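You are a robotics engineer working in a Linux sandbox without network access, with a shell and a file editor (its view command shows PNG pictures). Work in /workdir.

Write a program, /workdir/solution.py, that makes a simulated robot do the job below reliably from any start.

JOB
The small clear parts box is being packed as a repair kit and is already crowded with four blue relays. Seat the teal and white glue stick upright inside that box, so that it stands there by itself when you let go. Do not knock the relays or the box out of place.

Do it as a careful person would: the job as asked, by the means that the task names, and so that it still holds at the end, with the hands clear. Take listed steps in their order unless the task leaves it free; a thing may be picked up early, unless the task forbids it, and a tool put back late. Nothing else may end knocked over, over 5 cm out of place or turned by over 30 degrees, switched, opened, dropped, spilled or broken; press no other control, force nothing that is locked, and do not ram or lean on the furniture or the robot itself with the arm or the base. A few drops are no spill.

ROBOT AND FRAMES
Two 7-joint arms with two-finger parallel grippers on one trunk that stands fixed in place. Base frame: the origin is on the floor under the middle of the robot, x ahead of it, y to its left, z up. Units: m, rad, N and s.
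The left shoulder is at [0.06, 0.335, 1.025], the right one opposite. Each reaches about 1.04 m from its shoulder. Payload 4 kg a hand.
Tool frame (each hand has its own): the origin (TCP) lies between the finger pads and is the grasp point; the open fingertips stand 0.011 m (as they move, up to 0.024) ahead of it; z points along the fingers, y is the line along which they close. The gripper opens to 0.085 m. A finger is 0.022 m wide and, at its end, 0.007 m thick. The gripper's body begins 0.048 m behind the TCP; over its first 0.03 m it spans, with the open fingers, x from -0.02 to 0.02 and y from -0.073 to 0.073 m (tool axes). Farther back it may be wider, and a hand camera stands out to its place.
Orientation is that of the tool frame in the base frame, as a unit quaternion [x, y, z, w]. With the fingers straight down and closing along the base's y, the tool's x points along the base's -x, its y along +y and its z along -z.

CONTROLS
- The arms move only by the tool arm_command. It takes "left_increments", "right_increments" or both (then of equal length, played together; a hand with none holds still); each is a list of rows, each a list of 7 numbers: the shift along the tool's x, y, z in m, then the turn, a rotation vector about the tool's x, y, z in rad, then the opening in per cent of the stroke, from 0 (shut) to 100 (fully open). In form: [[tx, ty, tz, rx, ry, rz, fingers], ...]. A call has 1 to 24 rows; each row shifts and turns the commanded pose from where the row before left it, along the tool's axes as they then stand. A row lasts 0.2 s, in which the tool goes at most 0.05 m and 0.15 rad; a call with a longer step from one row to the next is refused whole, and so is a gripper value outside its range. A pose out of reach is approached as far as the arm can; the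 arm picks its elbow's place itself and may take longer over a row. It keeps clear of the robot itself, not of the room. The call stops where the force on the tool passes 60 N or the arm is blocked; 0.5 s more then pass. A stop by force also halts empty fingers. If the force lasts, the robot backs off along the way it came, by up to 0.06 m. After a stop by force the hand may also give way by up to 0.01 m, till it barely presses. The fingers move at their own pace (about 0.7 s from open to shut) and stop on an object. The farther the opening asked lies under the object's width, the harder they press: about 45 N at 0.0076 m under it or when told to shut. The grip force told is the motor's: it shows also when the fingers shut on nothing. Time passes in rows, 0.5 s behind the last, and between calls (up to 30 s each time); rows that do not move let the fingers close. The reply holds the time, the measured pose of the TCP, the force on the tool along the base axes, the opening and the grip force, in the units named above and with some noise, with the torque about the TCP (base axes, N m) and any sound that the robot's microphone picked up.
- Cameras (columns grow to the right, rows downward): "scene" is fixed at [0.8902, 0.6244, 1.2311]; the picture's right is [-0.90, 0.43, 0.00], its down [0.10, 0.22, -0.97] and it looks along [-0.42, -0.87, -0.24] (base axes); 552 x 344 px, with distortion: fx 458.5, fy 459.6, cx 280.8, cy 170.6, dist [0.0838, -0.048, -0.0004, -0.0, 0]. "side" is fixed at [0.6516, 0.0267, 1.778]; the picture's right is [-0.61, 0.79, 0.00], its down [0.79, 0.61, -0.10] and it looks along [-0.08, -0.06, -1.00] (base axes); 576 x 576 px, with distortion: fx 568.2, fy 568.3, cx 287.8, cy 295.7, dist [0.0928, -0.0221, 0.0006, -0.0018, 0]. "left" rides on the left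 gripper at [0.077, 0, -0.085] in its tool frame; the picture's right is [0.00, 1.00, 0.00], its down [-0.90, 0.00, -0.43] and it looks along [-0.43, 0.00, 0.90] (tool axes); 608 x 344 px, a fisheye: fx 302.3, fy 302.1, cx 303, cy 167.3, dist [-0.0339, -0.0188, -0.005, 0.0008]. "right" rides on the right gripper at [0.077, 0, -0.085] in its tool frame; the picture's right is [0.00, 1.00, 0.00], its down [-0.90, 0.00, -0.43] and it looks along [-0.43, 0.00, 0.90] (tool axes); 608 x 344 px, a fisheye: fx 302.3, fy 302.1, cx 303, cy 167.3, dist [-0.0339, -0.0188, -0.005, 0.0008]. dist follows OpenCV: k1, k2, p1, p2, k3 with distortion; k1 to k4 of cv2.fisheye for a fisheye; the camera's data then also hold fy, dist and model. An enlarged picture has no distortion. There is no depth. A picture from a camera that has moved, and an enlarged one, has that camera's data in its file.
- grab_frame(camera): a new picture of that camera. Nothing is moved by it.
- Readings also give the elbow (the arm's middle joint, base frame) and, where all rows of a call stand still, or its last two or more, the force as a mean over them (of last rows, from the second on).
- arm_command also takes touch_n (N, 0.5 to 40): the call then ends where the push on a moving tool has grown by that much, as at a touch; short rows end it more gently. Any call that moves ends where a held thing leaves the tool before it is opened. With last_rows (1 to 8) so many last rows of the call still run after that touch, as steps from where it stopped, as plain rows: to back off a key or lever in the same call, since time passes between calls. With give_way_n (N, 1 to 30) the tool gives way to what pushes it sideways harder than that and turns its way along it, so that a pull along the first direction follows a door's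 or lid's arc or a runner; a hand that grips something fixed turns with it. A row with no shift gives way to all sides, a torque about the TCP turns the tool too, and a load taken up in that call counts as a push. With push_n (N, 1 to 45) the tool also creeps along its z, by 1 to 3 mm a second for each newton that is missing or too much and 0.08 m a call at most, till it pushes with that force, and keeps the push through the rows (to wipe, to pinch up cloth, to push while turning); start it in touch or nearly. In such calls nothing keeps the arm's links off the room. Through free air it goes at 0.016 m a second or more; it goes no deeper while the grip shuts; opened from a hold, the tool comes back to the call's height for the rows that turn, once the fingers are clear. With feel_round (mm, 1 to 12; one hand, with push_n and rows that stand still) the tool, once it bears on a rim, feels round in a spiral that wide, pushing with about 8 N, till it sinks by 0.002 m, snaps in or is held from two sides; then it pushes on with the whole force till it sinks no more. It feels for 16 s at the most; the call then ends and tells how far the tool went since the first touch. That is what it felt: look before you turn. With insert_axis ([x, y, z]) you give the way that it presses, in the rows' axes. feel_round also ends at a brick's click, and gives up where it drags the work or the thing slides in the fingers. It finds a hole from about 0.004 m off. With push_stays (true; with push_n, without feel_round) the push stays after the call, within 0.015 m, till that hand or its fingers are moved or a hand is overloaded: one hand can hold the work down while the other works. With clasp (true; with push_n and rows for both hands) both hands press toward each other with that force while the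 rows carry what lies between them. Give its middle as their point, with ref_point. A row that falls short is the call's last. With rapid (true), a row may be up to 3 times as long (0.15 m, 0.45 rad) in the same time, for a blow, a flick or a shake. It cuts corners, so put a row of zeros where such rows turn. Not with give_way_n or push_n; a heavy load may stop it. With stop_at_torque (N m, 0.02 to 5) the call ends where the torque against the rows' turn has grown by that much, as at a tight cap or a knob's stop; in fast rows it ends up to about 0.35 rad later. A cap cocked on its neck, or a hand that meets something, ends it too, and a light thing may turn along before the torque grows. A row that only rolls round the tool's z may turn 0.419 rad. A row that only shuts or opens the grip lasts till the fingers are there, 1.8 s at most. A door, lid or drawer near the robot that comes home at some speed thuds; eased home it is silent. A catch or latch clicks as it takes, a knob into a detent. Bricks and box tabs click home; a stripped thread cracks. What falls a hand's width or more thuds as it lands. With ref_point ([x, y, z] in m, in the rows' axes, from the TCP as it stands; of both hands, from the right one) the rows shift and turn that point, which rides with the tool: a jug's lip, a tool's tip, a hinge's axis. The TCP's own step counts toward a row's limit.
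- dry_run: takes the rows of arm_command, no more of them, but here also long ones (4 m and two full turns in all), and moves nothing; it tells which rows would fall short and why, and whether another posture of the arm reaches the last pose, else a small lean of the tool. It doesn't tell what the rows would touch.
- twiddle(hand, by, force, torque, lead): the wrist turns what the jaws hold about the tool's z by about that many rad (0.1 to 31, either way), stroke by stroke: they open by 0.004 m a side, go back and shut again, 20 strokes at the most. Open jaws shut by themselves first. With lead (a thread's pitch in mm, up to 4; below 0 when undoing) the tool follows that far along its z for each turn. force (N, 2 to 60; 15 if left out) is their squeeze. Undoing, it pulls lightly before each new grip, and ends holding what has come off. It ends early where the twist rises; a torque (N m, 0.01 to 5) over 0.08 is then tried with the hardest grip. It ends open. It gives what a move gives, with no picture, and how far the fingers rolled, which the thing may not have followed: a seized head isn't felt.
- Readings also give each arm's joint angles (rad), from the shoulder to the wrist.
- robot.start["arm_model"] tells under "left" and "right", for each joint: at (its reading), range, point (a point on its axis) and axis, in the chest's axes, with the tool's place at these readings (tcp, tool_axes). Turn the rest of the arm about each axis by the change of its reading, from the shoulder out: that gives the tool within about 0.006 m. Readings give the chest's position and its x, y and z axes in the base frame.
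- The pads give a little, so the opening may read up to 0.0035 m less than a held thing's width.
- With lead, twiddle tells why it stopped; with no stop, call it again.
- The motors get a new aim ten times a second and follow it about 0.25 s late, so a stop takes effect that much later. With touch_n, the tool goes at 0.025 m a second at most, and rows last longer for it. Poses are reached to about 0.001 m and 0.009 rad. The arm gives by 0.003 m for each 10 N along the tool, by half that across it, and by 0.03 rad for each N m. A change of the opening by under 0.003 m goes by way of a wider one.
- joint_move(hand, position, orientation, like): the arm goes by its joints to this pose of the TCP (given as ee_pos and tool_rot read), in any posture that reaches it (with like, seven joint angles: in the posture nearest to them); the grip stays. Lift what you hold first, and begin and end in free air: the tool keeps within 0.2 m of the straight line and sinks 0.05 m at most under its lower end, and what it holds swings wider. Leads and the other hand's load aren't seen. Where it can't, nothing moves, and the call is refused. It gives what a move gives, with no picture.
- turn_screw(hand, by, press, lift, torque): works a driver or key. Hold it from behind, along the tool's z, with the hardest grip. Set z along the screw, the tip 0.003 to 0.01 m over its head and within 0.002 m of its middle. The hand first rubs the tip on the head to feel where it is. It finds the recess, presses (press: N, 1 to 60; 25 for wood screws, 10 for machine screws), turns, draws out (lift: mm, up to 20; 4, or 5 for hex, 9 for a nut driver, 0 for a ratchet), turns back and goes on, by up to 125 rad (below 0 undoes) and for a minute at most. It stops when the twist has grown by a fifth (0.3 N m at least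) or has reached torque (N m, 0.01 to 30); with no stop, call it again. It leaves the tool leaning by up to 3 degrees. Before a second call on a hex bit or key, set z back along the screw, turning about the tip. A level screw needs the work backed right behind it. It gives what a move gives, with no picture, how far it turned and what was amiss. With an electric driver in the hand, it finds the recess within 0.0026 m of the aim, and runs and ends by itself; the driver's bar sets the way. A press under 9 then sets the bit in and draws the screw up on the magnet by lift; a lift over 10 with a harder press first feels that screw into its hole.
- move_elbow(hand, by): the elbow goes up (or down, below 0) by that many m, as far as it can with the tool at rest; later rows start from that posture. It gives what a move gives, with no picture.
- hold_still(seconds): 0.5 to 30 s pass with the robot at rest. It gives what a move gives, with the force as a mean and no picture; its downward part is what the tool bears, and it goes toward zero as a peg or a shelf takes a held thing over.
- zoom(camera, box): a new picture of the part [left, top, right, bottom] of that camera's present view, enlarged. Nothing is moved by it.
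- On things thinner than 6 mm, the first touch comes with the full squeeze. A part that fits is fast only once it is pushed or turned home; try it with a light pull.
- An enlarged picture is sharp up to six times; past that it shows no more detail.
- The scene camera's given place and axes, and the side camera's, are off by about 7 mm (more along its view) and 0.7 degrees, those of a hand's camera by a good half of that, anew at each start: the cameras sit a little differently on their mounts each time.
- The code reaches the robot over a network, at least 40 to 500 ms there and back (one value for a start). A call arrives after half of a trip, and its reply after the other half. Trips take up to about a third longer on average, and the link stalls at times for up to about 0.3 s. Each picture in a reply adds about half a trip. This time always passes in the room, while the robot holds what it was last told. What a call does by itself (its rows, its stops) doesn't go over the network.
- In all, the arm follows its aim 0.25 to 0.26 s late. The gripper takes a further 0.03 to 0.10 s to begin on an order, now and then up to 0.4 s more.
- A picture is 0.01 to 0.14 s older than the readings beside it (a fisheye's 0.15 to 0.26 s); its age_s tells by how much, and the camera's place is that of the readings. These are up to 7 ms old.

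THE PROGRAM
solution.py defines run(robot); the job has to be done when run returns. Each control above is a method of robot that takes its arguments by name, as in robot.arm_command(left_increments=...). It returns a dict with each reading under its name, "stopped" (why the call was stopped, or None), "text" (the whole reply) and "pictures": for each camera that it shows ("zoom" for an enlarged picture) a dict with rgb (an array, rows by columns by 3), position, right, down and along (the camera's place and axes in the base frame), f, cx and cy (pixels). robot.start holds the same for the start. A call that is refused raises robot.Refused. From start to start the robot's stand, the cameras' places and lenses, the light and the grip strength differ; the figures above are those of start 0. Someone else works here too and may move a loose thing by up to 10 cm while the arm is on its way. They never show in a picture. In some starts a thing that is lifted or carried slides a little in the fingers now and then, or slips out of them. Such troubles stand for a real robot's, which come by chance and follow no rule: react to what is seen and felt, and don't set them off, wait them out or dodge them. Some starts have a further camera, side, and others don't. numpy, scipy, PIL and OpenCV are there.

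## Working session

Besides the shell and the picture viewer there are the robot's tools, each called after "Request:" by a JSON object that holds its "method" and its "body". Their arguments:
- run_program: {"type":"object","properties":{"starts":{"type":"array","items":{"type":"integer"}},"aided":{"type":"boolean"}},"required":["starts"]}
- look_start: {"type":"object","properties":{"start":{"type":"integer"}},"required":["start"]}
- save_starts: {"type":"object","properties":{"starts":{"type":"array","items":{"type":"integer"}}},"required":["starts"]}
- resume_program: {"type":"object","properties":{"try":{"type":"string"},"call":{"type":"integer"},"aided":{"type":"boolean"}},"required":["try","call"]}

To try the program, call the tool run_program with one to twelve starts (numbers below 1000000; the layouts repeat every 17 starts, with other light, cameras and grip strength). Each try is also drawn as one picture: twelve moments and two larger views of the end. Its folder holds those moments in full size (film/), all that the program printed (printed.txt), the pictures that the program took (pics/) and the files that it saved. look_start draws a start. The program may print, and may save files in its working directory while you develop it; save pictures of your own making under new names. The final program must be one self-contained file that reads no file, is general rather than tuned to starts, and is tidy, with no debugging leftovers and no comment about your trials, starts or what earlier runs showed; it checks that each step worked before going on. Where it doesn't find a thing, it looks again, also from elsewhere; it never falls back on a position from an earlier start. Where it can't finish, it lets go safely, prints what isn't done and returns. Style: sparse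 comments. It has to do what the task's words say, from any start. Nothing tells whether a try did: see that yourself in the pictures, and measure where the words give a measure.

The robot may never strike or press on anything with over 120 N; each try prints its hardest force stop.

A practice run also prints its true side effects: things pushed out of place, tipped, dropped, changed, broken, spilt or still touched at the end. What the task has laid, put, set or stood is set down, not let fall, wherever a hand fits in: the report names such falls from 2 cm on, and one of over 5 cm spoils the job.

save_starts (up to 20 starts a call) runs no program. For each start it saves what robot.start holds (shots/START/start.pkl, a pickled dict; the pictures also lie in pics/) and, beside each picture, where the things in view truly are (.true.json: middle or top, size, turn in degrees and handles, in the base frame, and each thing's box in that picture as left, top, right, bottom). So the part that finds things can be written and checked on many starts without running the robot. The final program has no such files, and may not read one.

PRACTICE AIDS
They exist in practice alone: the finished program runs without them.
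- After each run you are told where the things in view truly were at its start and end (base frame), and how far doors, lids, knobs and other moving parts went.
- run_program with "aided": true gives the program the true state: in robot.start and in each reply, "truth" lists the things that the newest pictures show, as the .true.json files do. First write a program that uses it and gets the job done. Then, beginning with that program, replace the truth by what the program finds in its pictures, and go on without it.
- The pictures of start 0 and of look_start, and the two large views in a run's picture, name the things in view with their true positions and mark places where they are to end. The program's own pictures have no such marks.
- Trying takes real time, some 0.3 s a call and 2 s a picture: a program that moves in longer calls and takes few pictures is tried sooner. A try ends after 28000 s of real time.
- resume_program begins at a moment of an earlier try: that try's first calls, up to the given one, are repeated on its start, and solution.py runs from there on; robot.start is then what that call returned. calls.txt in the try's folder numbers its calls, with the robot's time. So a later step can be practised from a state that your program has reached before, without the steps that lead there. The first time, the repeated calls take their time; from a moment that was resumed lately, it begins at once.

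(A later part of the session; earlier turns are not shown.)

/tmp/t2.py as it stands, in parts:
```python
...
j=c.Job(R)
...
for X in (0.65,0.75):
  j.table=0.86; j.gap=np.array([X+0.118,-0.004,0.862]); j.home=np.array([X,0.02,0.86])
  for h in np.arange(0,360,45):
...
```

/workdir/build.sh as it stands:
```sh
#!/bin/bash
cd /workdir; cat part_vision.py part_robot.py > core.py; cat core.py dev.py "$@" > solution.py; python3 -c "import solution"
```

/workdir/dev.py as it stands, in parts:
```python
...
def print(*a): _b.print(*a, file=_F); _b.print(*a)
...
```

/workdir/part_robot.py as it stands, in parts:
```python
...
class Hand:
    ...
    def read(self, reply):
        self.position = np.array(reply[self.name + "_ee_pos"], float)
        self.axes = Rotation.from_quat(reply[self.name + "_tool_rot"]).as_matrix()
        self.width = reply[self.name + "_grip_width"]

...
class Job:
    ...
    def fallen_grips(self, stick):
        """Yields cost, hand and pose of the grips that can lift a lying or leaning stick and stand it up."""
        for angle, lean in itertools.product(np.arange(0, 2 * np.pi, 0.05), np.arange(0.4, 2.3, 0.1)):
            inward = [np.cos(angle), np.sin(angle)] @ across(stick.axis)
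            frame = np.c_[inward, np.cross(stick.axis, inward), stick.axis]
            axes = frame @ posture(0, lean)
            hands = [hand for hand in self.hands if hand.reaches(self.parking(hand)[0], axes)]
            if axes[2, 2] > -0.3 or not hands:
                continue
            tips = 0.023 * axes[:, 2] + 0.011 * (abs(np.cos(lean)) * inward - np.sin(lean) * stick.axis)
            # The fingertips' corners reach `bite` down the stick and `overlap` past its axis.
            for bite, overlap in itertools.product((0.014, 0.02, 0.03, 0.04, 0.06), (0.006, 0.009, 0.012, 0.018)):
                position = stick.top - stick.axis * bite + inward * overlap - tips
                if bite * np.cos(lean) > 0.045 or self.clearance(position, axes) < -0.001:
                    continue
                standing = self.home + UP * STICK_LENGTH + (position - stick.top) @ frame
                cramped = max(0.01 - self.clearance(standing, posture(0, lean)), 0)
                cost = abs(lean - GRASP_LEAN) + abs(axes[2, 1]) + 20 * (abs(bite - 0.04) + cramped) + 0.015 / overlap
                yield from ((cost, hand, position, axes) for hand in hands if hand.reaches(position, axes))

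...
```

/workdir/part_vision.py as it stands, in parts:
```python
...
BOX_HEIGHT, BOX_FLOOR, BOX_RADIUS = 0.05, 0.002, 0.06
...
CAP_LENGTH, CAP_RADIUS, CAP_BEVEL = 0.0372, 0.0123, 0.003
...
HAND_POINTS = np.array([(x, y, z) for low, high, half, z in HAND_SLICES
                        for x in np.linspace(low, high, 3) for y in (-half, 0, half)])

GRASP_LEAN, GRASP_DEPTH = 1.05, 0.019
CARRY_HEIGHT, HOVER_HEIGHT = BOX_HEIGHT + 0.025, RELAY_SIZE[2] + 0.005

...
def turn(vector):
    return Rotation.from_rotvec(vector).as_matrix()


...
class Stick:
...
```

Request:
{"method": "run_program", "body": {"starts": [10,11,12,13,14,16,18], "aided": true}}

```text
start 10: the program ran to its end; ended at 335 s after 216 calls; force stops 0; side effects: none; picture: runs/015_start10/film.png
truly, at the start (base frame, m): glue stick middle [0.75, 0.02, 0.908], turned -90.0 degrees; clear parts box middle [0.87, -0.005, 0.885], turned -70.0 degrees
truly, at the end (base frame, m): glue stick middle [0.868, -0.003, 0.91], turned -95.0 degrees; clear parts box middle [0.87, -0.005, 0.885], turned -70.0 degrees; fn key middle [0.8, -0.211, 0.876], slid to -0.0 (shut 0.0, open 0.001); left ctrl key middle [0.807, -0.228, 0.876], slid to -0.0 (shut 0.0, open 0.001); left alt key middle [0.815, -0.246, 0.876], slid to -0.0 (shut 0.0, open 0.001); left shift key middle [0.821, -0.215, 0.876], slid to -0.0 (shut 0.0, open 0.001); menu key middle [0.823, -0.266, 0.876], slid to -0.0 (shut 0.0, open 0.001); z key middle [0.833, -0.243, 0.876], slid to -0.0 (shut 0.0, open 0.001); caps key middle [0.835, -0.204, 0.876], slid to -0.0 (shut 0.0, open 0.001); x key middle [0.84, -0.261, 0.876], slid to -0.0 (shut 0.0, open 0.001); a key middle [0.845, -0.228, 0.876], slid to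 -0.0 (shut 0.0, open 0.001); tab key middle [0.85, -0.195, 0.876], slid to -0.0 (shut 0.0, open 0.001); s key middle [0.853, -0.245, 0.876], slid to -0.0 (shut 0.0, open 0.001); c key middle [0.848, -0.278, 0.876], slid to -0.0 (shut 0.0, open 0.001); q key middle [0.859, -0.217, 0.876], slid to -0.0 (shut 0.0, open 0.001); d key middle [0.86, -0.263, 0.876], slid to -0.0 (shut 0.0, open 0.001)
truly, parts that move: fn key slides from 0 (shut) to 1 (open) mm: -0 at the start, -0 to -0 on the way, -0 at the end; left ctrl key slides from 0 (shut) to 1 (open) mm: -0 at the start, -0 to -0 on the way, -0 at the end; left alt key slides from 0 (shut) to 1 (open) mm: -0 at the start, -0 to -0 on the way, -0 at the end; left shift key slides from 0 (shut) to 1 (open) mm: -0 at the start, -0 to -0 on the way, -0 at the end; menu key slides from 0 (shut) to 1 (open) mm: -0 at the start, -0 to -0 on the way, -0 at the end; z key slides from 0 (shut) to 1 (open) mm: -0 at the start, -0 to -0 on the way, -0 at the end; caps key slides from 0 (shut) to 1 (open) mm: -0 at the start, -0 to -0 on the way, -0 at the end; x key slides from 0 (shut) to 1 (open) mm: -0 at the start, -0 to -0 on the way, -0 at the end
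The glue stick stands in the box.

start 11: the program ran to its end; ended at 136 s after 102 calls; force stops 0; side effects: none; picture: runs/015_start11/film.png
truly, at the start (base frame, m): glue stick middle [0.7, 0.02, 0.908], turned -90.0 degrees; clear parts box middle [0.82, -0.005, 0.885], turned -70.0 degrees; fn key middle [0.75, -0.211, 0.876], slid to -0.0 (shut 0.0, open 0.001); left ctrl key middle [0.757, -0.229, 0.876], slid to -0.0 (shut 0.0, open 0.001); left alt key middle [0.765, -0.246, 0.876], slid to -0.0 (shut 0.0, open 0.001)
truly, at the end (base frame, m): glue stick middle [0.819, -0.004, 0.91], turned -96.0 degrees; clear parts box middle [0.82, -0.005, 0.885], turned -70.0 degrees; fn key middle [0.75, -0.211, 0.876], slid to -0.0 (shut 0.0, open 0.001); left ctrl key middle [0.757, -0.229, 0.876], slid to -0.0 (shut 0.0, open 0.001); left alt key middle [0.765, -0.246, 0.876], slid to -0.0 (shut 0.0, open 0.001); left shift key middle [0.771, -0.215, 0.876], slid to -0.0 (shut 0.0, open 0.001); menu key middle [0.773, -0.266, 0.876], slid to -0.0 (shut 0.0, open 0.001); z key middle [0.783, -0.244, 0.876], slid to -0.0 (shut 0.0, open 0.001); caps key middle [0.785, -0.204, 0.876], slid to -0.0 (shut 0.0, open 0.001); x key middle [0.79, -0.261, 0.876], slid to -0.0 (shut 0.0, open 0.001); a key middle [0.795, -0.228, 0.876], slid to -0.0 (shut 0.0, open 0.001); tab key middle [0.8, -0.195, 0.876], slid to -0.0 (shut 0.0, open 0.001); s key middle [0.802, -0.245, 0.876], slid to -0.0 (shut 0.0, open 0.001); c key middle [0.798, -0.278, 0.876], slid to -0.0 (shut 0.0, open 0.001); q key middle [0.809, -0.217, 0.876], slid to -0.0 (shut 0.0, open 0.001); d key middle [0.81, -0.263, 0.876], slid to -0.0 (shut 0.0, open 0.001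)
truly, parts that move: fn key slides from 0 (shut) to 1 (open) mm: -0 at the start, -0 to -0 on the way, -0 at the end; left ctrl key slides from 0 (shut) to 1 (open) mm: -0 at the start, -0 to -0 on the way, -0 at the end; left alt key slides from 0 (shut) to 1 (open) mm: -0 at the start, -0 to -0 on the way, -0 at the end; left shift key slides from 0 (shut) to 1 (open) mm: -0 at the start, -0 to -0 on the way, -0 at the end; menu key slides from 0 (shut) to 1 (open) mm: -0 at the start, -0 to -0 on the way, -0 at the end; z key slides from 0 (shut) to 1 (open) mm: -0 at the start, -0 to -0 on the way, -0 at the end; caps key slides from 0 (shut) to 1 (open) mm: -0 at the start, -0 to -0 on the way, -0 at the end; x key slides from 0 (shut) to 1 (open) mm: -0 at the start, -0 to -0 on the way, -0 at the end
The glue stick stands in the box.

start 12: the program ran to its end; ended at 284 s after 181 calls; force stops 0; side effects: none; picture: runs/015_start12/film.png
truly, at the start (base frame, m): glue stick middle [0.7, 0.02, 0.908], turned -90.0 degrees; clear parts box middle [0.82, -0.005, 0.885], turned -70.0 degrees
truly, at the end (base frame, m): glue stick middle [0.818, -0.004, 0.91], turned -96.0 degrees; clear parts box middle [0.82, -0.005, 0.885], turned -70.0 degrees; fn key middle [0.75, -0.211, 0.876], slid to -0.0 (shut 0.0, open 0.001); left ctrl key middle [0.757, -0.228, 0.876], slid to -0.0 (shut 0.0, open 0.001); left alt key middle [0.765, -0.246, 0.876], slid to -0.0 (shut 0.0, open 0.001); left shift key middle [0.771, -0.215, 0.876], slid to -0.0 (shut 0.0, open 0.001); menu key middle [0.773, -0.266, 0.876], slid to -0.0 (shut 0.0, open 0.001); z key middle [0.783, -0.243, 0.876], slid to -0.0 (shut 0.0, open 0.001); caps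 key middle [0.785, -0.204, 0.876], slid to -0.0 (shut 0.0, open 0.001); x key middle [0.79, -0.261, 0.876], slid to -0.0 (shut 0.0, open 0.001); a key middle [0.795, -0.228, 0.876], slid to -0.0 (shut 0.0, open 0.001); tab key middle [0.8, -0.195, 0.876], slid to -0.0 (shut 0.0, open 0.001); s key middle [0.803, -0.245, 0.876], slid to -0.0 (shut 0.0, open 0.001); c key middle [0.798, -0.278, 0.876], slid to -0.0 (shut 0.0, open 0.001); q key middle [0.809, -0.217, 0.876], slid to -0.0 (shut 0.0, open 0.001); d key middle [0.81, -0.263, 0.876], slid to -0.0 (shut 0.0, open 0.001)
truly, parts that move: fn key slides from 0 (shut) to 1 (open) mm: -0 at the start, -0 to -0 on the way, -0 at the end; left ctrl key slides from 0 (shut) to 1 (open) mm: -0 at the start, -0 to -0 on the way, -0 at the end; left alt key slides from 0 (shut) to 1 (open) mm: -0 at the start, -0 to -0 on the way, -0 at the end; left shift key slides from 0 (shut) to 1 (open) mm: -0 at the start, -0 to -0 on the way, -0 at the end; menu key slides from 0 (shut) to 1 (open) mm: -0 at the start, -0 to -0 on the way, -0 at the end; z key slides from 0 (shut) to 1 (open) mm: -0 at the start, -0 to -0 on the way, -0 at the end; caps key slides from 0 (shut) to 1 (open) mm: -0 at the start, -0 to -0 on the way, -0 at the end; x key slides from 0 (shut) to 1 (open) mm: -0 at the start, -0 to -0 on the way, -0 at the end
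The glue stick stands in the box.

start 13: the program ran to its end; ended at 161 s after 111 calls; force stops 0; side effects: none; picture: runs/015_start13/film.png
truly, at the start (base frame, m): glue stick middle [0.7, 0.02, 0.908], turned -90.0 degrees; clear parts box middle [0.82, -0.005, 0.885], turned -70.0 degrees; fn key middle [0.75, -0.211, 0.876], slid to -0.0 (shut 0.0, open 0.001); left ctrl key middle [0.757, -0.229, 0.876], slid to -0.0 (shut 0.0, open 0.001); left alt key middle [0.765, -0.246, 0.876], slid to -0.0 (shut 0.0, open 0.001); left shift key middle [0.771, -0.215, 0.876], slid to -0.0 (shut 0.0, open 0.001); menu key middle [0.773, -0.266, 0.876], slid to -0.0 (shut 0.0, open 0.001); z key middle [0.783, -0.244, 0.876], slid to -0.0 (shut 0.0, open 0.001); caps key middle [0.785, -0.204, 0.876], slid to -0.0 (shut 0.0, open 0.001)
truly, at the end (base frame, m): glue stick middle [0.819, -0.004, 0.91], turned -96.0 degrees; clear parts box middle [0.819, -0.005, 0.885], turned -70.0 degrees; fn key middle [0.75, -0.211, 0.876], slid to -0.0 (shut 0.0, open 0.001); left ctrl key middle [0.757, -0.229, 0.876], slid to -0.0 (shut 0.0, open 0.001); left alt key middle [0.765, -0.246, 0.876], slid to -0.0 (shut 0.0, open 0.001); left shift key middle [0.771, -0.215, 0.876], slid to -0.0 (shut 0.0, open 0.001); menu key middle [0.773, -0.266, 0.876], slid to -0.0 (shut 0.0, open 0.001); z key middle [0.783, -0.244, 0.876], slid to -0.0 (shut 0.0, open 0.001); caps key middle [0.785, -0.204, 0.876], slid to -0.0 (shut 0.0, open 0.001); x key middle [0.79, -0.261, 0.876], slid to -0.0 (shut 0.0, open 0.001); a key middle [0.795, -0.228, 0.876], slid to -0.0 (shut 0.0, open 0.001); tab key middle [0.8, -0.195, 0.876], slid to -0.0 (shut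 0.0, open 0.001); s key middle [0.802, -0.245, 0.876], slid to -0.0 (shut 0.0, open 0.001); c key middle [0.798, -0.278, 0.876], slid to -0.0 (shut 0.0, open 0.001); q key middle [0.809, -0.217, 0.876], slid to -0.0 (shut 0.0, open 0.001); d key middle [0.81, -0.263, 0.876], slid to -0.0 (shut 0.0, open 0.001)
truly, parts that move: fn key slides from 0 (shut) to 1 (open) mm: -0 at the start, -0 to -0 on the way, -0 at the end; left ctrl key slides from 0 (shut) to 1 (open) mm: -0 at the start, -0 to -0 on the way, -0 at the end; left alt key slides from 0 (shut) to 1 (open) mm: -0 at the start, -0 to -0 on the way, -0 at the end; left shift key slides from 0 (shut) to 1 (open) mm: -0 at the start, -0 to -0 on the way, -0 at the end; menu key slides from 0 (shut) to 1 (open) mm: -0 at the start, -0 to -0 on the way, -0 at the end; z key slides from 0 (shut) to 1 (open) mm: -0 at the start, -0 to -0 on the way, -0 at the end; caps key slides from 0 (shut) to 1 (open) mm: -0 at the start, -0 to -0 on the way, -0 at the end; x key slides from 0 (shut) to 1 (open) mm: -0 at the start, -0 to -0 on the way, -0 at the end
The glue stick stands in the box.

start 14: the program ran to its end; ended at 395 s after 257 calls; force stops 0; side effects: none; picture: runs/015_start14/film.png
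truly, at the start (base frame, m): glue stick middle [0.7, 0.02, 0.908], turned -90.0 degrees; clear parts box middle [0.82, -0.005, 0.885], turned -70.0 degrees; fn key middle [0.75, -0.211, 0.876], slid to -0.0 (shut 0.0, open 0.001); left ctrl key middle [0.757, -0.228, 0.876], slid to -0.0 (shut 0.0, open 0.001); left alt key middle [0.765, -0.246, 0.876], slid to -0.0 (shut 0.0, open 0.001); left shift key middle [0.771, -0.215, 0.876], slid to -0.0 (shut 0.0, open 0.001); menu key middle [0.773, -0.266, 0.876], slid to -0.0 (shut 0.0, open 0.001); z key middle [0.783, -0.243, 0.876], slid to -0.0 (shut 0.0, open 0.001); caps key middle [0.785, -0.204, 0.876], slid to -0.0 (shut 0.0, open 0.001)
truly, at the end (base frame, m): glue stick middle [0.821, -0.018, 0.91], turned -148.0 degrees; clear parts box middle [0.815, -0.013, 0.885], turned -59.0 degrees; fn key middle [0.75, -0.211, 0.876], slid to -0.0 (shut 0.0, open 0.001); left ctrl key middle [0.757, -0.228, 0.876], slid to -0.0 (shut 0.0, open 0.001); left alt key middle [0.765, -0.246, 0.876], slid to -0.0 (shut 0.0, open 0.001); left shift key middle [0.771, -0.215, 0.876], slid to -0.0 (shut 0.0, open 0.001); menu key middle [0.773, -0.266, 0.876], slid to -0.0 (shut 0.0, open 0.001); z key middle [0.783, -0.243, 0.876], slid to -0.0 (shut 0.0, open 0.001); caps key middle [0.785, -0.204, 0.876], slid to -0.0 (shut 0.0, open 0.001); x key middle [0.79, -0.261, 0.876], slid to -0.0 (shut 0.0, open 0.001); a key middle [0.795, -0.228, 0.876], slid to -0.0 (shut 0.0, open 0.001); tab key middle [0.8, -0.195, 0.876], slid to -0.0 (shut 0.0, open 0.001); s key middle [0.803, -0.245, 0.876], slid to -0.0 (shut 0.0, open 0.001); c key middle [0.798, -0.278, 0.876], slid to -0.0 (shut 0.0, open 0.001); q key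 middle [0.809, -0.217, 0.876], slid to -0.0 (shut 0.0, open 0.001); d key middle [0.81, -0.263, 0.876], slid to -0.0 (shut 0.0, open 0.001)
truly, parts that move: fn key slides from 0 (shut) to 1 (open) mm: -0 at the start, -0 to -0 on the way, -0 at the end; left ctrl key slides from 0 (shut) to 1 (open) mm: -0 at the start, -0 to -0 on the way, -0 at the end; left alt key slides from 0 (shut) to 1 (open) mm: -0 at the start, -0 to -0 on the way, -0 at the end; left shift key slides from 0 (shut) to 1 (open) mm: -0 at the start, -0 to -0 on the way, -0 at the end; menu key slides from 0 (shut) to 1 (open) mm: -0 at the start, -0 to -0 on the way, -0 at the end; z key slides from 0 (shut) to 1 (open) mm: -0 at the start, -0 to -0 on the way, -0 at the end; caps key slides from 0 (shut) to 1 (open) mm: -0 at the start, -0 to -0 on the way, -0 at the end; x key slides from 0 (shut) to 1 (open) mm: -0 at the start, -0 to -0 on the way, -0 at the end
The glue stick stands in the box.

start 16: the program ran to its end; ended at 238 s after 154 calls; force stops 0; side effects: glue stick tipped; picture: runs/015_start16/film.png
truly, at the start (base frame, m): glue stick middle [0.7, 0.02, 0.908], turned -90.0 degrees; clear parts box middle [0.82, -0.005, 0.885], turned -70.0 degrees; fn key middle [0.75, -0.211, 0.876], slid to -0.0 (shut 0.0, open 0.001); left ctrl key middle [0.757, -0.229, 0.876], slid to -0.0 (shut 0.0, open 0.001); left alt key middle [0.765, -0.246, 0.876], slid to -0.0 (shut 0.0, open 0.001); left shift key middle [0.771, -0.215, 0.876], slid to -0.0 (shut 0.0, open 0.001); menu key middle [0.773, -0.266, 0.876], slid to -0.0 (shut 0.0, open 0.001); caps key middle [0.785, -0.204, 0.876], slid to -0.0 (shut 0.0, open 0.001); z key middle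 [0.783, -0.244, 0.876], slid to -0.0 (shut 0.0, open 0.001)
truly, at the end (base frame, m): glue stick middle [0.764, 0.029, 0.873], turned -71.0 degrees; clear parts box middle [0.82, -0.005, 0.885], turned -70.0 degrees; fn key middle [0.75, -0.211, 0.876], slid to -0.0 (shut 0.0, open 0.001); left ctrl key middle [0.757, -0.229, 0.876], slid to -0.0 (shut 0.0, open 0.001); left alt key middle [0.765, -0.246, 0.876], slid to -0.0 (shut 0.0, open 0.001); left shift key middle [0.771, -0.215, 0.876], slid to -0.0 (shut 0.0, open 0.001); menu key middle [0.773, -0.266, 0.876], slid to -0.0 (shut 0.0, open 0.001); z key middle [0.783, -0.244, 0.876], slid to -0.0 (shut 0.0, open 0.001); caps key middle [0.785, -0.204, 0.876], slid to -0.0 (shut 0.0, open 0.001); x key middle [0.79, -0.261, 0.876], slid to -0.0 (shut 0.0, open 0.001); a key middle [0.795, -0.228, 0.876], slid to -0.0 (shut 0.0, open 0.001); tab key middle [0.8, -0.195, 0.876], slid to -0.0 (shut 0.0, open 0.001); s key middle [0.802, -0.245, 0.876], slid to -0.0 (shut 0.0, open 0.001); c key middle [0.798, -0.278, 0.876], slid to -0.0 (shut 0.0, open 0.001); q key middle [0.809, -0.217, 0.876], slid to -0.0 (shut 0.0, open 0.001); d key middle [0.81, -0.263, 0.876], slid to -0.0 (shut 0.0, open 0.001)
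truly, parts that move: fn key slides from 0 (shut) to 1 (open) mm: -0 at the start, -0 to -0 on the way, -0 at the end; left ctrl key slides from 0 (shut) to 1 (open) mm: -0 at the start, -0 to -0 on the way, -0 at the end; left alt key slides from 0 (shut) to 1 (open) mm: -0 at the start, -0 to -0 on the way, -0 at the end; left shift key slides from 0 (shut) to 1 (open) mm: -0 at the start, -0 to -0 on the way, -0 at the end; menu key slides from 0 (shut) to 1 (open) mm: -0 at the start, -0 to -0 on the way, -0 at the end; caps key slides from 0 (shut) to 1 (open) mm: -0 at the start, -0 to -0 on the way, -0 at the end; z key slides from 0 (shut) to 1 (open) mm: -0 at the start, -0 to -0 on the way, -0 at the end; x key slides from 0 (shut) to 1 (open) mm: -0 at the start, -0 to -0 on the way, -0 at the end
Not done: the glue stick does not stand in the box: the glue stick has fallen where no hand can grip it

start 18: the program ran to its end; ended at 172 s after 97 calls; force stops 0; side effects: none; picture: runs/015_start18/film.png
truly, at the start (base frame, m): glue stick middle [0.75, 0.02, 0.908], turned -90.0 degrees; clear parts box middle [0.87, -0.005, 0.885], turned -70.0 degrees
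truly, at the end (base frame, m): glue stick middle [0.868, -0.004, 0.91], turned -95.0 degrees; clear parts box middle [0.869, -0.005, 0.885], turned -70.0 degrees; fn key middle [0.8, -0.211, 0.876], slid to -0.0 (shut 0.0, open 0.001); left ctrl key middle [0.807, -0.228, 0.876], slid to -0.0 (shut 0.0, open 0.001); left alt key middle [0.815, -0.246, 0.876], slid to -0.0 (shut 0.0, open 0.001); left shift key middle [0.821, -0.215, 0.876], slid to -0.0 (shut 0.0, open 0.001); menu key middle [0.823, -0.266, 0.876], slid to -0.0 (shut 0.0, open 0.001); z key middle [0.833, -0.243, 0.876], slid to -0.0 (shut 0.0, open 0.001); caps key middle [0.835, -0.204, 0.876], slid to -0.0 (shut 0.0, open 0.001); x key middle [0.84, -0.261, 0.876], slid to -0.0 (shut 0.0, open 0.001); a key middle [0.845, -0.228, 0.876], slid to -0.0 (shut 0.0, open 0.001); tab key middle [0.85, -0.195, 0.876], slid to -0.0 (shut 0.0, open 0.001); s key middle [0.853, -0.245, 0.876], slid to -0.0 (shut 0.0, open 0.001); c key middle [0.848, -0.278, 0.876], slid to -0.0 (shut 0.0, open 0.001); q key middle [0.859, -0.217, 0.876], slid to -0.0 (shut 0.0, open 0.001); d key middle [0.86, -0.263, 0.876], slid to -0.0 (shut 0.0, open 0.001)
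truly, parts that move: fn key slides from 0 (shut) to 1 (open) mm: -0 at the start, -0 to -0 on the way, -0 at the end; left ctrl key slides from 0 (shut) to 1 (open) mm: -0 at the start, -0 to -0 on the way, -0 at the end; left alt key slides from 0 (shut) to 1 (open) mm: -0 at the start, -0 to -0 on the way, -0 at the end; left shift key slides from 0 (shut) to 1 (open) mm: -0 at the start, -0 to -0 on the way, -0 at the end; menu key slides from 0 (shut) to 1 (open) mm: -0 at the start, -0 to -0 on the way, -0 at the end; z key slides from 0 (shut) to 1 (open) mm: -0 at the start, -0 to -0 on the way, -0 at the end; caps key slides from 0 (shut) to 1 (open) mm: -0 at the start, -0 to -0 on the way, -0 at the end; x key slides from 0 (shut) to 1 (open) mm: -0 at the start, -0 to -0 on the way, -0 at the end
The glue stick stands in the box.
```

```bash
cd /workdir && for n in 11 13 14 16 18; do echo "== $n"; sed -n '/^FAULT/,$p' runs/015_start$n/dev.txt | grep -E "^(FAULT|GRIPS|FINISH|PICK False|ATTEMPT|INSERT|WIDEST|SURVEY False|IS_SHOWN False|FIT_STICK|MEASURE)|REFUSED|left the tool|thud" | cut -c1-140; done; grep -h "^IS_SHOWN" runs/015_*/dev.txt | awk '{print $3}' | sort -n | head -20 | xargs
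```

```text
== 11
FAULT box belief shifted [ 0.004 -0.003  0.   ]
FIT_STICK Stick(foot=[0.7011 0.021  0.8605] axis=[-0.015 -0.016  1.   ])
FIT_STICK Stick(foot=[0.7013 0.0198 0.8604] axis=[-0.017  0.001  1.   ])
MEASURE True foot-gap [ 2.8 -2.6 75.8] tilt 0.008
MEASURE True foot-gap [-0.5 -1.6 19.6] tilt 0.003
MEASURE True foot-gap [-0.4 -0.6 19.5] tilt 0.003
FINISH short right by [-0.  -1.   5.1]
MEASURE True foot-gap [0.3 0.1 0.9] tilt 0.001
INSERT True
FIT_STICK Stick(foot=[ 0.8195 -0.0042  0.8629] axis=[-0.016  0.004  1.   ])
ATTEMPT True
== 13
FAULT held belief (0.012, 0.15)
FINISH short right by [0.7 0.4 6.4]
MEASURE True foot-gap [-17.5   0.7  64.1] tilt 0.151
MEASURE True foot-gap [-0.6 -0.1 74.4] tilt 0.005
MEASURE True foot-gap [ 0.4 -0.3 19.3] tilt 0.005
FINISH short right by [-1.6  1.1  4.1]
MEASURE False foot-gap [0.1 0.5 0.2] tilt 0.005
INSERT True
FIT_STICK Stick(foot=[ 0.8194 -0.0061  0.8628] axis=[-0.013  0.032  0.999])
ATTEMPT True
== 14
FAULT drop
FIT_STICK None
FIT_STICK None
FIT_STICK Stick(foot=[0.7967 0.002  0.8702] axis=[ 0.803 -0.213  0.557])
FINISH short right by [ 0.1 -0.7 10.5]
ATTEMPT False
FIT_STICK Stick(foot=[0.6878 0.0205 0.8604] axis=[ 0.022 -0.005  1.   ])
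WIDEST_GAP [[0.8208, -0.0169, 0.8617], 0.019269190609521876]
FIT_STICK Stick(foot=[0.6879 0.0207 0.8605] axis=[0.017 0.001 1.   ])
FIT_STICK Stick(foot=[0.6876 0.0195 0.8602] axis=[0.004 0.018 1.   ])
MEASURE True foot-gap [ 1.1 -0.1 74.9] tilt 0.012
MEASURE True foot-gap [-0.  -0.8 20.3] tilt 0.003
FINISH short right by [ 0.8 -0.4  5.6]
MEASURE True foot-gap [ 0.5 -1.   0.5] tilt 0.003
INSERT True
FIT_STICK Stick(foot=[ 0.8213 -0.0199  0.8617] axis=[-0.001  0.028  1.   ])
ATTEMPT True
== 16
FAULT drop
FIT_STICK Stick(foot=[ 0.8088 -0.0067  0.8682] axis=[0.68  0.144 0.719])
  127 t=204.9 arm_command right [0.6958, 0.0217, 1.0273] w=0.0 j=[0.476, 0.768, -0.396, 1.82, -0.733, -1.093, 0.604]  ['heard: thud']
FIT_STICK Stick(foot=[0.7197 0.0133 0.8714] axis=[ 0.944  0.328 -0.016])
== 18
FAULT box belief shifted [-0.002  0.002  0.   ]
FIT_STICK Stick(foot=[0.7491 0.0206 0.863 ] axis=[ 0.002 -0.024  1.   ])
FIT_STICK Stick(foot=[0.7505 0.0197 0.8613] axis=[-0.019  0.006  1.   ])
MEASURE True foot-gap [-3.1  2.3 74.5] tilt 0.007
MEASURE True foot-gap [-0.5 -0.3 20.6] tilt 0.002
FINISH short right by [-0.2 -0.1  4.9]
MEASURE True foot-gap [ 0.1 -0.2  0.1] tilt 0.002
INSERT True
FIT_STICK Stick(foot=[ 0.8668 -0.0044  0.863 ] axis=[-0.006  0.008  1.   ])
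ATTEMPT True
0 104 107 126 128 139 140 141 148 149 149 150 152 153 154 155 155 156 157 157
```

```bash
cd /workdir && for n in 14 16; do echo "== $n"; sed -n '/^FAULT/,$p' runs/015_start$n/dev.txt | sed -n '/^FIT_STICK Stick/,$p' | head -26 | cut -c1-190; done; sed -n '/^FAULT/,$p' runs/015_start14/dev.txt | grep -E "grab_frame scene" | cut -c1-130
```

```text
== 14
FIT_STICK Stick(foot=[0.7967 0.002  0.8702] axis=[ 0.803 -0.213  0.557])
IS_SEATED False foot [-21.3   6.3   8.7] cap [ 41.  -10.3  51.9] tilt 0.980
  121 t=174.4 arm_command right [0.6004, -0.1299, 1.144] w=0.0452 j=[0.157, 0.202, -0.276, 1.525, 0.168, 0.778, -0.188]  
  123 t=179.3 joint_move right [0.5998, -0.2199, 1.1447] w=0.0452 j=[-0.682, 0.37, -0.649, 1.532, -0.682, 0.998, 0.487]  
  125 t=186.1 arm_command right [0.8433, -0.0682, 0.9679] w=0.0449 j=[-0.052, 1.058, -0.421, 0.799, -0.457, 0.822, 0.258]  
  127 zoom right [('glue ', [0.834, -0.009, 0.899], 56), ('clear', [0.82, -0.006, 0.885], 0)]
IS_SHOWN True 155 of 319
  128 t=191.3 arm_command right [0.8679, -0.0278, 0.9301] w=0.0453 j=[0.04, 1.182, -0.386, 0.628, -0.44, 0.831, 0.213]  
  130 zoom right [('glue ', [0.834, -0.009, 0.899], 56), ('clear', [0.82, -0.006, 0.885], 0)]
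IS_SHOWN True 128 of 424
  131 t=194.6 arm_command right [0.8683, -0.0281, 0.9337] w=0.0252 j=[0.04, 1.178, -0.387, 0.628, -0.442, 0.831, 0.213]  
PICK True
  133 t=197.8 arm_command right [0.8664, -0.028, 1.0059] w=0.0252 j=[0.068, 1.126, -0.346, 0.494, -0.415, 0.986, 0.094]  
  135 t=204.8 arm_command right [0.5994, -0.2205, 1.1446] w=0.0252 j=[-0.661, 0.363, -0.616, 1.532, -0.7, 1.007, 0.499]  
  137 t=213.1 joint_move right [0.5992, -0.2204, 1.1449] w=0.0252 j=[-0.112, 0.14, -0.401, 2.337, -0.208, -0.742, 0.183]  
  139 t=219.1 arm_command right [0.6856, 0.0167, 1.0338] w=0.0247 j=[0.492, 0.737, -0.377, 1.857, -0.742, -1.093, 0.581]  
  141 t=226.1 arm_command right [0.6855, 0.0166, 0.9629] w=0.0247 j=[0.504, 0.892, -0.36, 1.873, -0.648, -1.223, 0.471]  
  142 t=227.6 arm_command right [0.6856, 0.0167, 0.9592] w=0.0247 j=[0.506, 0.901, -0.356, 1.873, -0.642, -1.229, 0.464] stopped in row 4 (right hand): the force on the tool changed by as mu
FINISH short right by [ 0.1 -0.7 10.5]
  144 t=230.2 arm_command right [0.6856, 0.0167, 0.9592] w=0.0446 j=[0.506, 0.901, -0.356, 1.873, -0.644, -1.227, 0.464]  
  146 t=234.4 arm_command right [0.5977, 0.0018, 0.9755] w=0.0446 j=[0.585, 0.808, -0.408, 2.114, -0.75, -1.4, 0.393]  
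ATTEMPT False
  148 t=239.0 arm_command right [0.5985, 0.0023, 1.1459] w=0.0446 j=[0.522, 0.401, -0.466, 1.979, -1.018, -1.023, 0.777]  
  150 t=244.8 joint_move right [0.6001, -0.2199, 1.1449] w=0.0446 j=[-0.499, 0.045, -0.625, 1.974, -0.768, 0.195, 0.878]  
  152 t=247.7 arm_command right [0.6002, -0.2199, 1.1448] w=0.0854 j=[-0.497, 0.045, -0.623, 1.974, -0.766, 0.194, 0.876]  
  154 t=250.1 arm_command left [0.5998, 0.1305, 1.1451] w=0.0851 j=[0.098, 0.204, -0.353, 1.529, 0.211, 0.778, -0.225]  
== 16
FIT_STICK Stick(foot=[ 0.8088 -0.0067  0.8682] axis=[0.68  0.144 0.719])
IS_SEATED False foot [-9.5 -3.2  6.5] cap [43.3  8.  62.3] tilt 0.768
  108 t=161.3 arm_command right [0.5999, -0.2196, 1.1451] w=0.0449 j=[-0.503, 0.044, -0.63, 1.974, -0.75, 0.194, 0.857]  
  110 t=166.0 joint_move right [0.6, -0.2196, 1.1449] w=0.0449 j=[0.08, 0.141, -0.131, 1.58, 0.017, 0.791, 0.0]  
  112 t=173.0 arm_command right [0.8337, -0.0019, 0.9876] w=0.0449 j=[0.452, 0.976, 0.005, 0.668, 0.175, 0.887, -0.305]  
  114 zoom right [('glue ', [0.84, 0.0, 0.905], 45), ('clear', [0.82, -0.005, 0.885], 0)]
IS_SHOWN True 210 of 350
  115 t=178.0 arm_command right [0.8677, 0.0064, 0.9382] w=0.0449 j=[0.44, 1.138, 0.003, 0.475, 0.162, 0.916, -0.286]  
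  117 zoom right [('glue ', [0.84, 0.0, 0.905], 45), ('clear', [0.82, -0.005, 0.885], 0)]
IS_SHOWN True 185 of 369
  118 t=181.0 arm_command right [0.8675, 0.0066, 0.9381] w=0.0245 j=[0.44, 1.138, 0.003, 0.476, 0.162, 0.915, -0.288]  
PICK True
  120 t=184.4 arm_command right [0.8662, 0.0061, 1.0106] w=0.024 j=[0.44, 1.196, -0.002, 0.113, 0.143, 1.22, -0.236]  
  122 t=191.4 arm_command right [0.6116, -0.2099, 1.1416] w=0.024 j=[0.141, 0.171, -0.086, 1.555, 0.024, 0.784, -0.019]  
  123 t=192.3 arm_command right [0.5999, -0.2183, 1.1465] w=0.024 j=[0.124, 0.14, -0.084, 1.576, 0.005, 0.796, 0.007]  
  125 t=199.0 joint_move right [0.5999, -0.2197, 1.1446] w=0.024 j=[-0.087, 0.138, -0.379, 2.335, -0.209, -0.735, 0.183]  
  127 t=204.9 arm_command right [0.6958, 0.0217, 1.0273] w=0.0 j=[0.476, 0.768, -0.396, 1.82, -0.733, -1.093, 0.604]  ['heard: thud']
  129 t=207.8 arm_command right [0.6959, 0.0213, 1.0271] w=0.0439 j=[0.475, 0.766, -0.396, 1.822, -0.731, -1.091, 0.602]  
  131 t=211.5 arm_command right [0.6966, 0.021, 1.1464] w=0.0439 j=[0.475, 0.545, -0.386, 1.714, -0.962, -0.86, 0.864]  
  133 t=216.9 joint_move right [0.5994, -0.2198, 1.1452] w=0.0439 j=[-0.579, 0.049, -0.712, 1.972, -0.724, 0.188, 0.829]  
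  135 t=219.7 arm_command right [0.5995, -0.2198, 1.1452] w=0.0851 j=[-0.578, 0.049, -0.71, 1.972, -0.721, 0.188, 0.827]  
  137 t=222.1 arm_command left [0.6, 0.2199, 1.1442] w=0.0852 j=[-0.475, 0.044, -0.602, 1.974, -0.74, 0.194, 0.845]  
  139 t=224.4 joint_move left [0.6, 0.2199, 1.1442] w=0.0852 j=[-0.475, 0.044, -0.602, 1.974, -0.74, 0.194, 0.845]  
  141 t=226.7 arm_command right [0.5995, -0.2198, 1.1452] w=0.0851 j=[-0.578, 0.049, -0.71, 1.972, -0.721, 0.188, 0.827]  
  143 t=229.1 arm_command left [0.6, 0.2199, 1.1442] w=0.0852 j=[-0.475, 0.044, -0.602, 1.974, -0.74, 0.194, 0.845]  
  145 grab_frame scene [('glue ', [0.764, 0.029, 0.873], 90), ('clear', [0.82, -0.005, 0.885], 0)]
  103 grab_frame scene [('glue ', [0.834, -0.009, 0.899], 56), ('clear', [0.82, -0.006, 0.885], 0)]
  115 grab_frame scene [('glue ', [0.834, -0.009, 0.899], 56), ('clear', [0.82, -0.006, 0.885], 0)]
  162 grab_frame scene [('glue ', [0.688, 0.021, 0.908], 0), ('clear', [0.815, -0.013, 0.885], 0)]
  172 grab_frame scene [('glue ', [0.688, 0.021, 0.908], 0), ('clear', [0.815, -0.013, 0.885], 0)]
  211 grab_frame scene [('glue ', [0.688, 0.021, 0.908], 0), ('clear', [0.815, -0.013, 0.885], 0)]
```

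View /workdir/runs/015_start16/film.png

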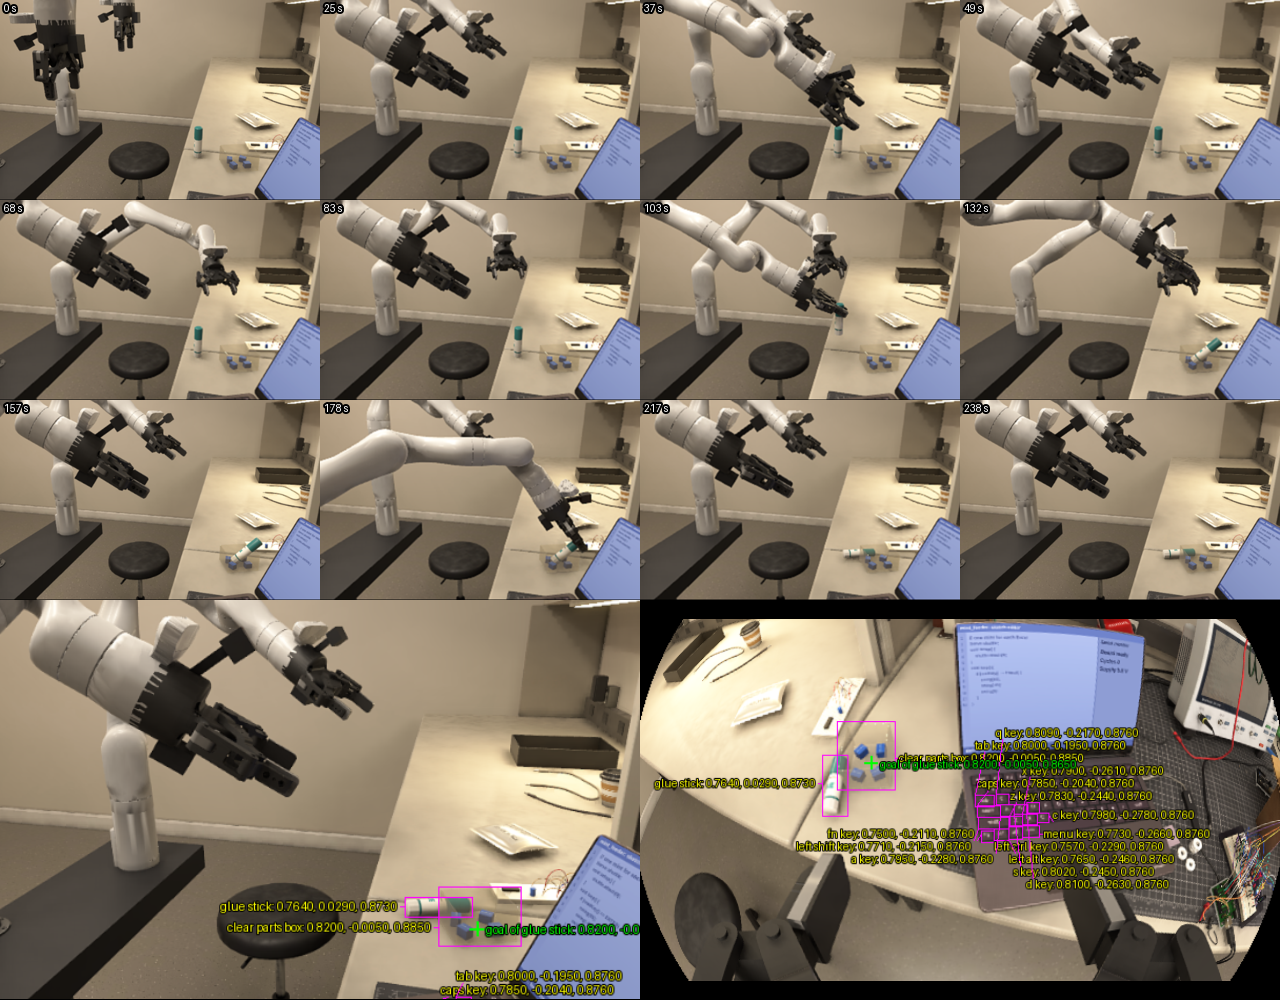

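```bash
cd /workdir && python3 - <<'E'
import json,glob
f=sorted(glob.glob('shots/*/pics/*scene*.true.json'))[0]
d=json.load(open(f))
d=d if isinstance(d,list) else d.get('things',d)
for o in d:
    if o['name'] in('clear parts box','blue relay','glue stick'): print({k:v for k,v in o.items() if k!='box'})
E
grep -n "BOX_RADIUS\|HAND_POINTS\|self.gap\b" part_vision.py part_robot.py | cut -c1-150
```

```text
{'name': 'glue stick', 'centre': [0.65, 0.02, 0.908], 'size': [0.025, 0.024, 0.097], 'yaw': -90.0, 'tilt': 0, 'foot_top_z': [0.86, 0.957]}
{'name': 'clear parts box', 'centre': [0.77, -0.005, 0.885], 'size': [0.07, 0.09, 0.05], 'yaw': -70.0, 'tilt': 0, 'foot_top_z': [0.86, 0.91]}
{'name': 'blue relay', 'centre': [0.746, 0.002, 0.869], 'size': [0.019, 0.015, 0.015], 'yaw': -90.0, 'tilt': 0, 'foot_top_z': [0.862, 0.877]}
{'name': 'blue relay', 'centre': [0.756, -0.026, 0.869], 'size': [0.019, 0.015, 0.015], 'yaw': -53.0, 'tilt': 0, 'foot_top_z': [0.862, 0.877]}
part_vision.py:18:BOX_HEIGHT, BOX_FLOOR, BOX_RADIUS = 0.05, 0.002, 0.06
part_vision.py:31:HAND_POINTS = np.array([(x, y, z) for low, high, half, z in HAND_SLICES
part_robot.py:164:        self.relays = self.gap = self.table = self.home = None
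part_robot.py:225:        self.gap, room = widest_gap(self.relays)
part_robot.py:226:        self.table = self.gap[2] - BOX_FLOOR
part_robot.py:251:        return self.is_standing(stick) and np.linalg.norm((stick.cap - self.gap)[:2]) < 0.007
part_robot.py:257:                 self.watcher.look((expected.top + self.gap) / 2, (expected.top - self.gap)[2] / 2 + 0.025)]
part_robot.py:266:            if not (self.holder.carry(self.gap + UP * height, 0.005) and self.measure()):
part_robot.py:269:            if np.linalg.norm((stick.foot - self.gap)[:2]) < slack * tolerance and stick.tilt < slack * 0.03:
part_robot.py:274:        touched = not self.holder.carry(self.gap - UP * 0.005, 0.002)
part_robot.py:282:            hand.rise(self.gap[2] + CARRY_HEIGHT + (hand.position - hand.stick().foot)[2])
part_robot.py:283:            self.watch(self.gap + UP * 0.025, *side_view)
part_robot.py:303:        points = position + HAND_POINTS @ axes.T
part_robot.py:304:        over_box = np.linalg.norm(points[:, :2] - self.gap[:2], axis=1) < BOX_RADIUS
```

```bash
cd /workdir && python3 - <<'E'
def rep(a,b):
    global s
    assert s.count(a)==1,(a,s.count(a))
    s=s.replace(a,b)
s=open('part_vision.py').read()
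rep("BOX_HEIGHT, BOX_FLOOR, BOX_RADIUS = 0.05, 0.002, 0.06","BOX_SIDES, BOX_HEIGHT, BOX_FLOOR = np.array([0.09, 0.07]), 0.05, 0.002")
rep("for x in np.linspace(low, high, 3) for y in (-half, 0, half)])","for x in np.linspace(low, high, 3) for y in np.linspace(-half, half, 7)])")
open('part_vision.py','w').write(s)
s=open('part_robot.py').read()
rep("self.relays = self.gap = self.table = self.home = None","self.relays = self.gap = self.box_axes = self.table = self.home = None")
rep('''        self.table = self.gap[2] - BOX_FLOOR
''','''        self.box_axes = np.linalg.svd(self.relays[:, :2] - self.relays[:, :2].mean(axis=0))[2].T
        self.table = self.gap[2] - BOX_FLOOR
''')
rep("over_box = np.linalg.norm(points[:, :2] - self.gap[:2], axis=1) < BOX_RADIUS","over_box = (np.abs((points - self.gap)[:, :2] @ self.box_axes) < BOX_SIDES / 2 + 0.006).all(axis=1)")
rep("for bite, overlap in itertools.product((0.014, 0.02, 0.03, 0.04, 0.06), (0.006, 0.009, 0.012, 0.018)):","for bite, overlap in itertools.product(BITES, OVERLAPS):")
rep("            # The fingertips' corners reach `bite` down the stick and `overlap` past its axis.\n","")
rep("cost = abs(lean - GRASP_LEAN) + abs(axes[2, 1]) + 20 * (abs(bite - 0.04) + cramped) + 0.015 / overlap",
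    "cost = (abs(lean - GRASP_LEAN) + 4 * abs(axes[2, 1]) + 0.015 / overlap\n                        + 20 * abs(bite - CAP_LENGTH) + 10 * cramped)")
open('part_robot.py','w').write(s)
s=open('part_vision.py').read()
rep("CARRY_HEIGHT, HOVER_HEIGHT =","# How far the fingertips may reach down a fallen stick, and past its axis.\nBITES, OVERLAPS = (0.014, 0.02, 0.028, 0.037, 0.055, 0.075), (0.006, 0.009, 0.012, 0.018)\nCARRY_HEIGHT, HOVER_HEIGHT =")
open('part_vision.py','w').write(s)
s=open('/tmp/t2.py').read()
s=s.replace("j.home=np.array([X,0.02,0.86])","j.home=np.array([X,0.02,0.86]); j.box_axes=c.turn(c.UP*0.35)[:2,:2]")
s=s[:s.index("    out=[]")]+"    out=''\n"+s[s.index("    over="):]
s+='''
j.gap=np.array([0.818,-0.004,0.862]); j.home=np.array([0.7,0.02,0.86])
for f,a in (([0.7197,0.0133,0.8714],[0.944,0.328,-0.016]),([0.7967,0.002,0.8702],[0.803,-0.213,0.557]),([0.8088,-0.0067,0.8682],[0.68,0.144,0.719])):
    t=time.time(); rep('seen',c.Stick(np.array(f)+np.array(a)*0.0966,np.array(a))); print(round(time.time()-t,1))
'''
open('/tmp/t2.py','w').write(s)
E
./build.sh fault_drop.py; python3 /tmp/t2.py | cut -c1-76
```

```text
0.65 lying 0 1.84 right lean 1.6 yz -0.01 bite 0.026 clear -0.0002 qg [ 0.  
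0.65 lying 45 1.89 right lean 1.6 yz 0.02 bite 0.026 clear -0.0006 qg [0.1 1
0.65 lying 90 1.39 left lean 1.1 yz 0.02 bite 0.027 clear -0.0006 qg [-0.5  
0.65 lying 135 1.39 right lean 1.1 yz 0.02 bite 0.027 clear -0.0006 qg [0.7 
0.65 lying 180 1.39 right lean 1.1 yz 0.02 bite 0.027 clear -0.0006 qg [0.7 
0.65 lying 225 1.39 right lean 1.1 yz 0.02 bite 0.027 clear -0.0006 qg [-0.5
0.65 lying 270 1.39 right lean 1.1 yz 0.02 bite 0.027 clear -0.0006 qg [-0.5
0.65 lying 315 2.2 right lean 1.7 yz -0.03 bite 0.026 clear -0.0008 qg [ 0. 
0.65 box 0.5 0 0.9 right lean 1.1 yz -0.0 bite 0.027 clear 0.0031 qg [ 0.3  
0.65 box 0.5 60 0.91 right lean 1.1 yz 0.01 bite 0.027 clear 0.0031 qg [-0.2
0.65 box 0.5 120 1.21 left lean 0.7 yz -0.01 bite 0.03 clear 0.0075 qg [0.3 
0.65 box 0.5 180 1.2 right lean 0.7 yz 0.0 bite 0.03 clear 0.0075 qg [-1.  -
0.65 box 0.5 240 1.21 right lean 0.7 yz -0.01 bite 0.03 clear 0.0074 qg [0.3
0.65 box 0.5 300 0.91 left lean 1.1 yz 0.01 bite 0.027 clear 0.0031 qg [-0.2
0.65 box 0.97 0 2.61 right lean 1.5 yz -0.01 bite 0.003 clear -0.0007 qg [ 0
0.65 box 0.97 60 2.64 right lean 1.5 yz 0.01 bite 0.003 clear -0.0007 qg [-0
0.65 box 0.97 120 1.58 left lean 0.7 yz 0.01 bite 0.013 clear 0.0009 qg [-0.
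0.65 box 0.97 180 1.65 right lean 0.7 yz -0.0 bite 0.007 clear 0.0017 qg [0.
0.65 box 0.97 240 1.73 right lean 0.7 yz -0.02 bite 0.007 clear 0.0015 qg [-
0.65 box 0.97 300 1.75 left lean 1.6 yz 0.01 bite 0.009 clear 0.0057 qg [-0.
0.75 lying 0 2.73 right lean 1.9 yz -0.01 bite 0.027 clear -0.0002 qg [ 0.1 
0.75 lying 45 2.78 right lean 1.9 yz 0.02 bite 0.027 clear -0.0006 qg [0.  1
0.75 lying 90 1.49 left lean 0.9 yz 0.02 bite 0.028 clear -0.0006 qg [-0.6  
0.75 lying 135 1.39 left lean 1.1 yz 0.02 bite 0.027 clear -0.0006 qg [-0.5 
0.75 lying 180 1.39 right lean 1.1 yz 0.02 bite 0.027 clear -0.0006 qg [0.7 
0.75 lying 225 1.39 right lean 1.1 yz 0.02 bite 0.027 clear -0.0006 qg [-0.5
0.75 lying 270 1.42 right lean 1.0 yz -0.03 bite 0.028 clear -0.0008 qg [-0.
0.75 lying 315 3.07 left lean 2.0 yz 0.02 bite 0.027 clear -0.0006 qg [-0.1 
0.75 box 0.5 0 1.1 right lean 1.3 yz -0.0 bite 0.026 clear 0.0011 qg [ 0.5  
0.75 box 0.5 60 1.31 right lean 1.4 yz 0.03 bite 0.026 clear -0.0001 qg [0.2
0.75 box 0.5 120 1.21 left lean 0.7 yz -0.01 bite 0.03 clear 0.0075 qg [0.3 
0.75 box 0.5 180 1.2 right lean 0.7 yz 0.0 bite 0.03 clear 0.0075 qg [-1.1 -
0.75 box 0.5 240 1.21 right lean 0.7 yz -0.01 bite 0.03 clear 0.0074 qg [0.3
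0.75 box 0.5 300 1.31 left lean 1.5 yz 0.01 bite 0.026 clear -0.001 qg [0.2 
0.75 box 0.97 0 3.9 right lean 1.8 yz -0.01 bite 0.003 clear 0.0005 qg [ 0.5
0.75 box 0.97 60 4.26 right lean 1.8 yz 0.1 bite 0.003 clear -0.0003 qg [-0.
0.75 box 0.97 120 2.37 left lean 0.4 yz 0.14 bite 0.016 clear 0.0001 qg [-0.
0.75 box 0.97 180 2.18 left lean 0.5 yz -0.08 bite 0.009 clear 0.0001 qg [0.
0.75 box 0.97 240 2.93 right lean 0.4 yz -0.14 bite 0.01 clear -0.0007 qg [-
0.75 box 0.97 300 2.82 left lean 1.9 yz -0.08 bite 0.004 clear 0.0025 qg [0.
seen None
0.7
seen None
0.8
seen 1.55 right lean 1.4 yz -0.01 bite 0.009 clear 0.0002 qg [ 0.1  0.9 -0.3
1.1
```

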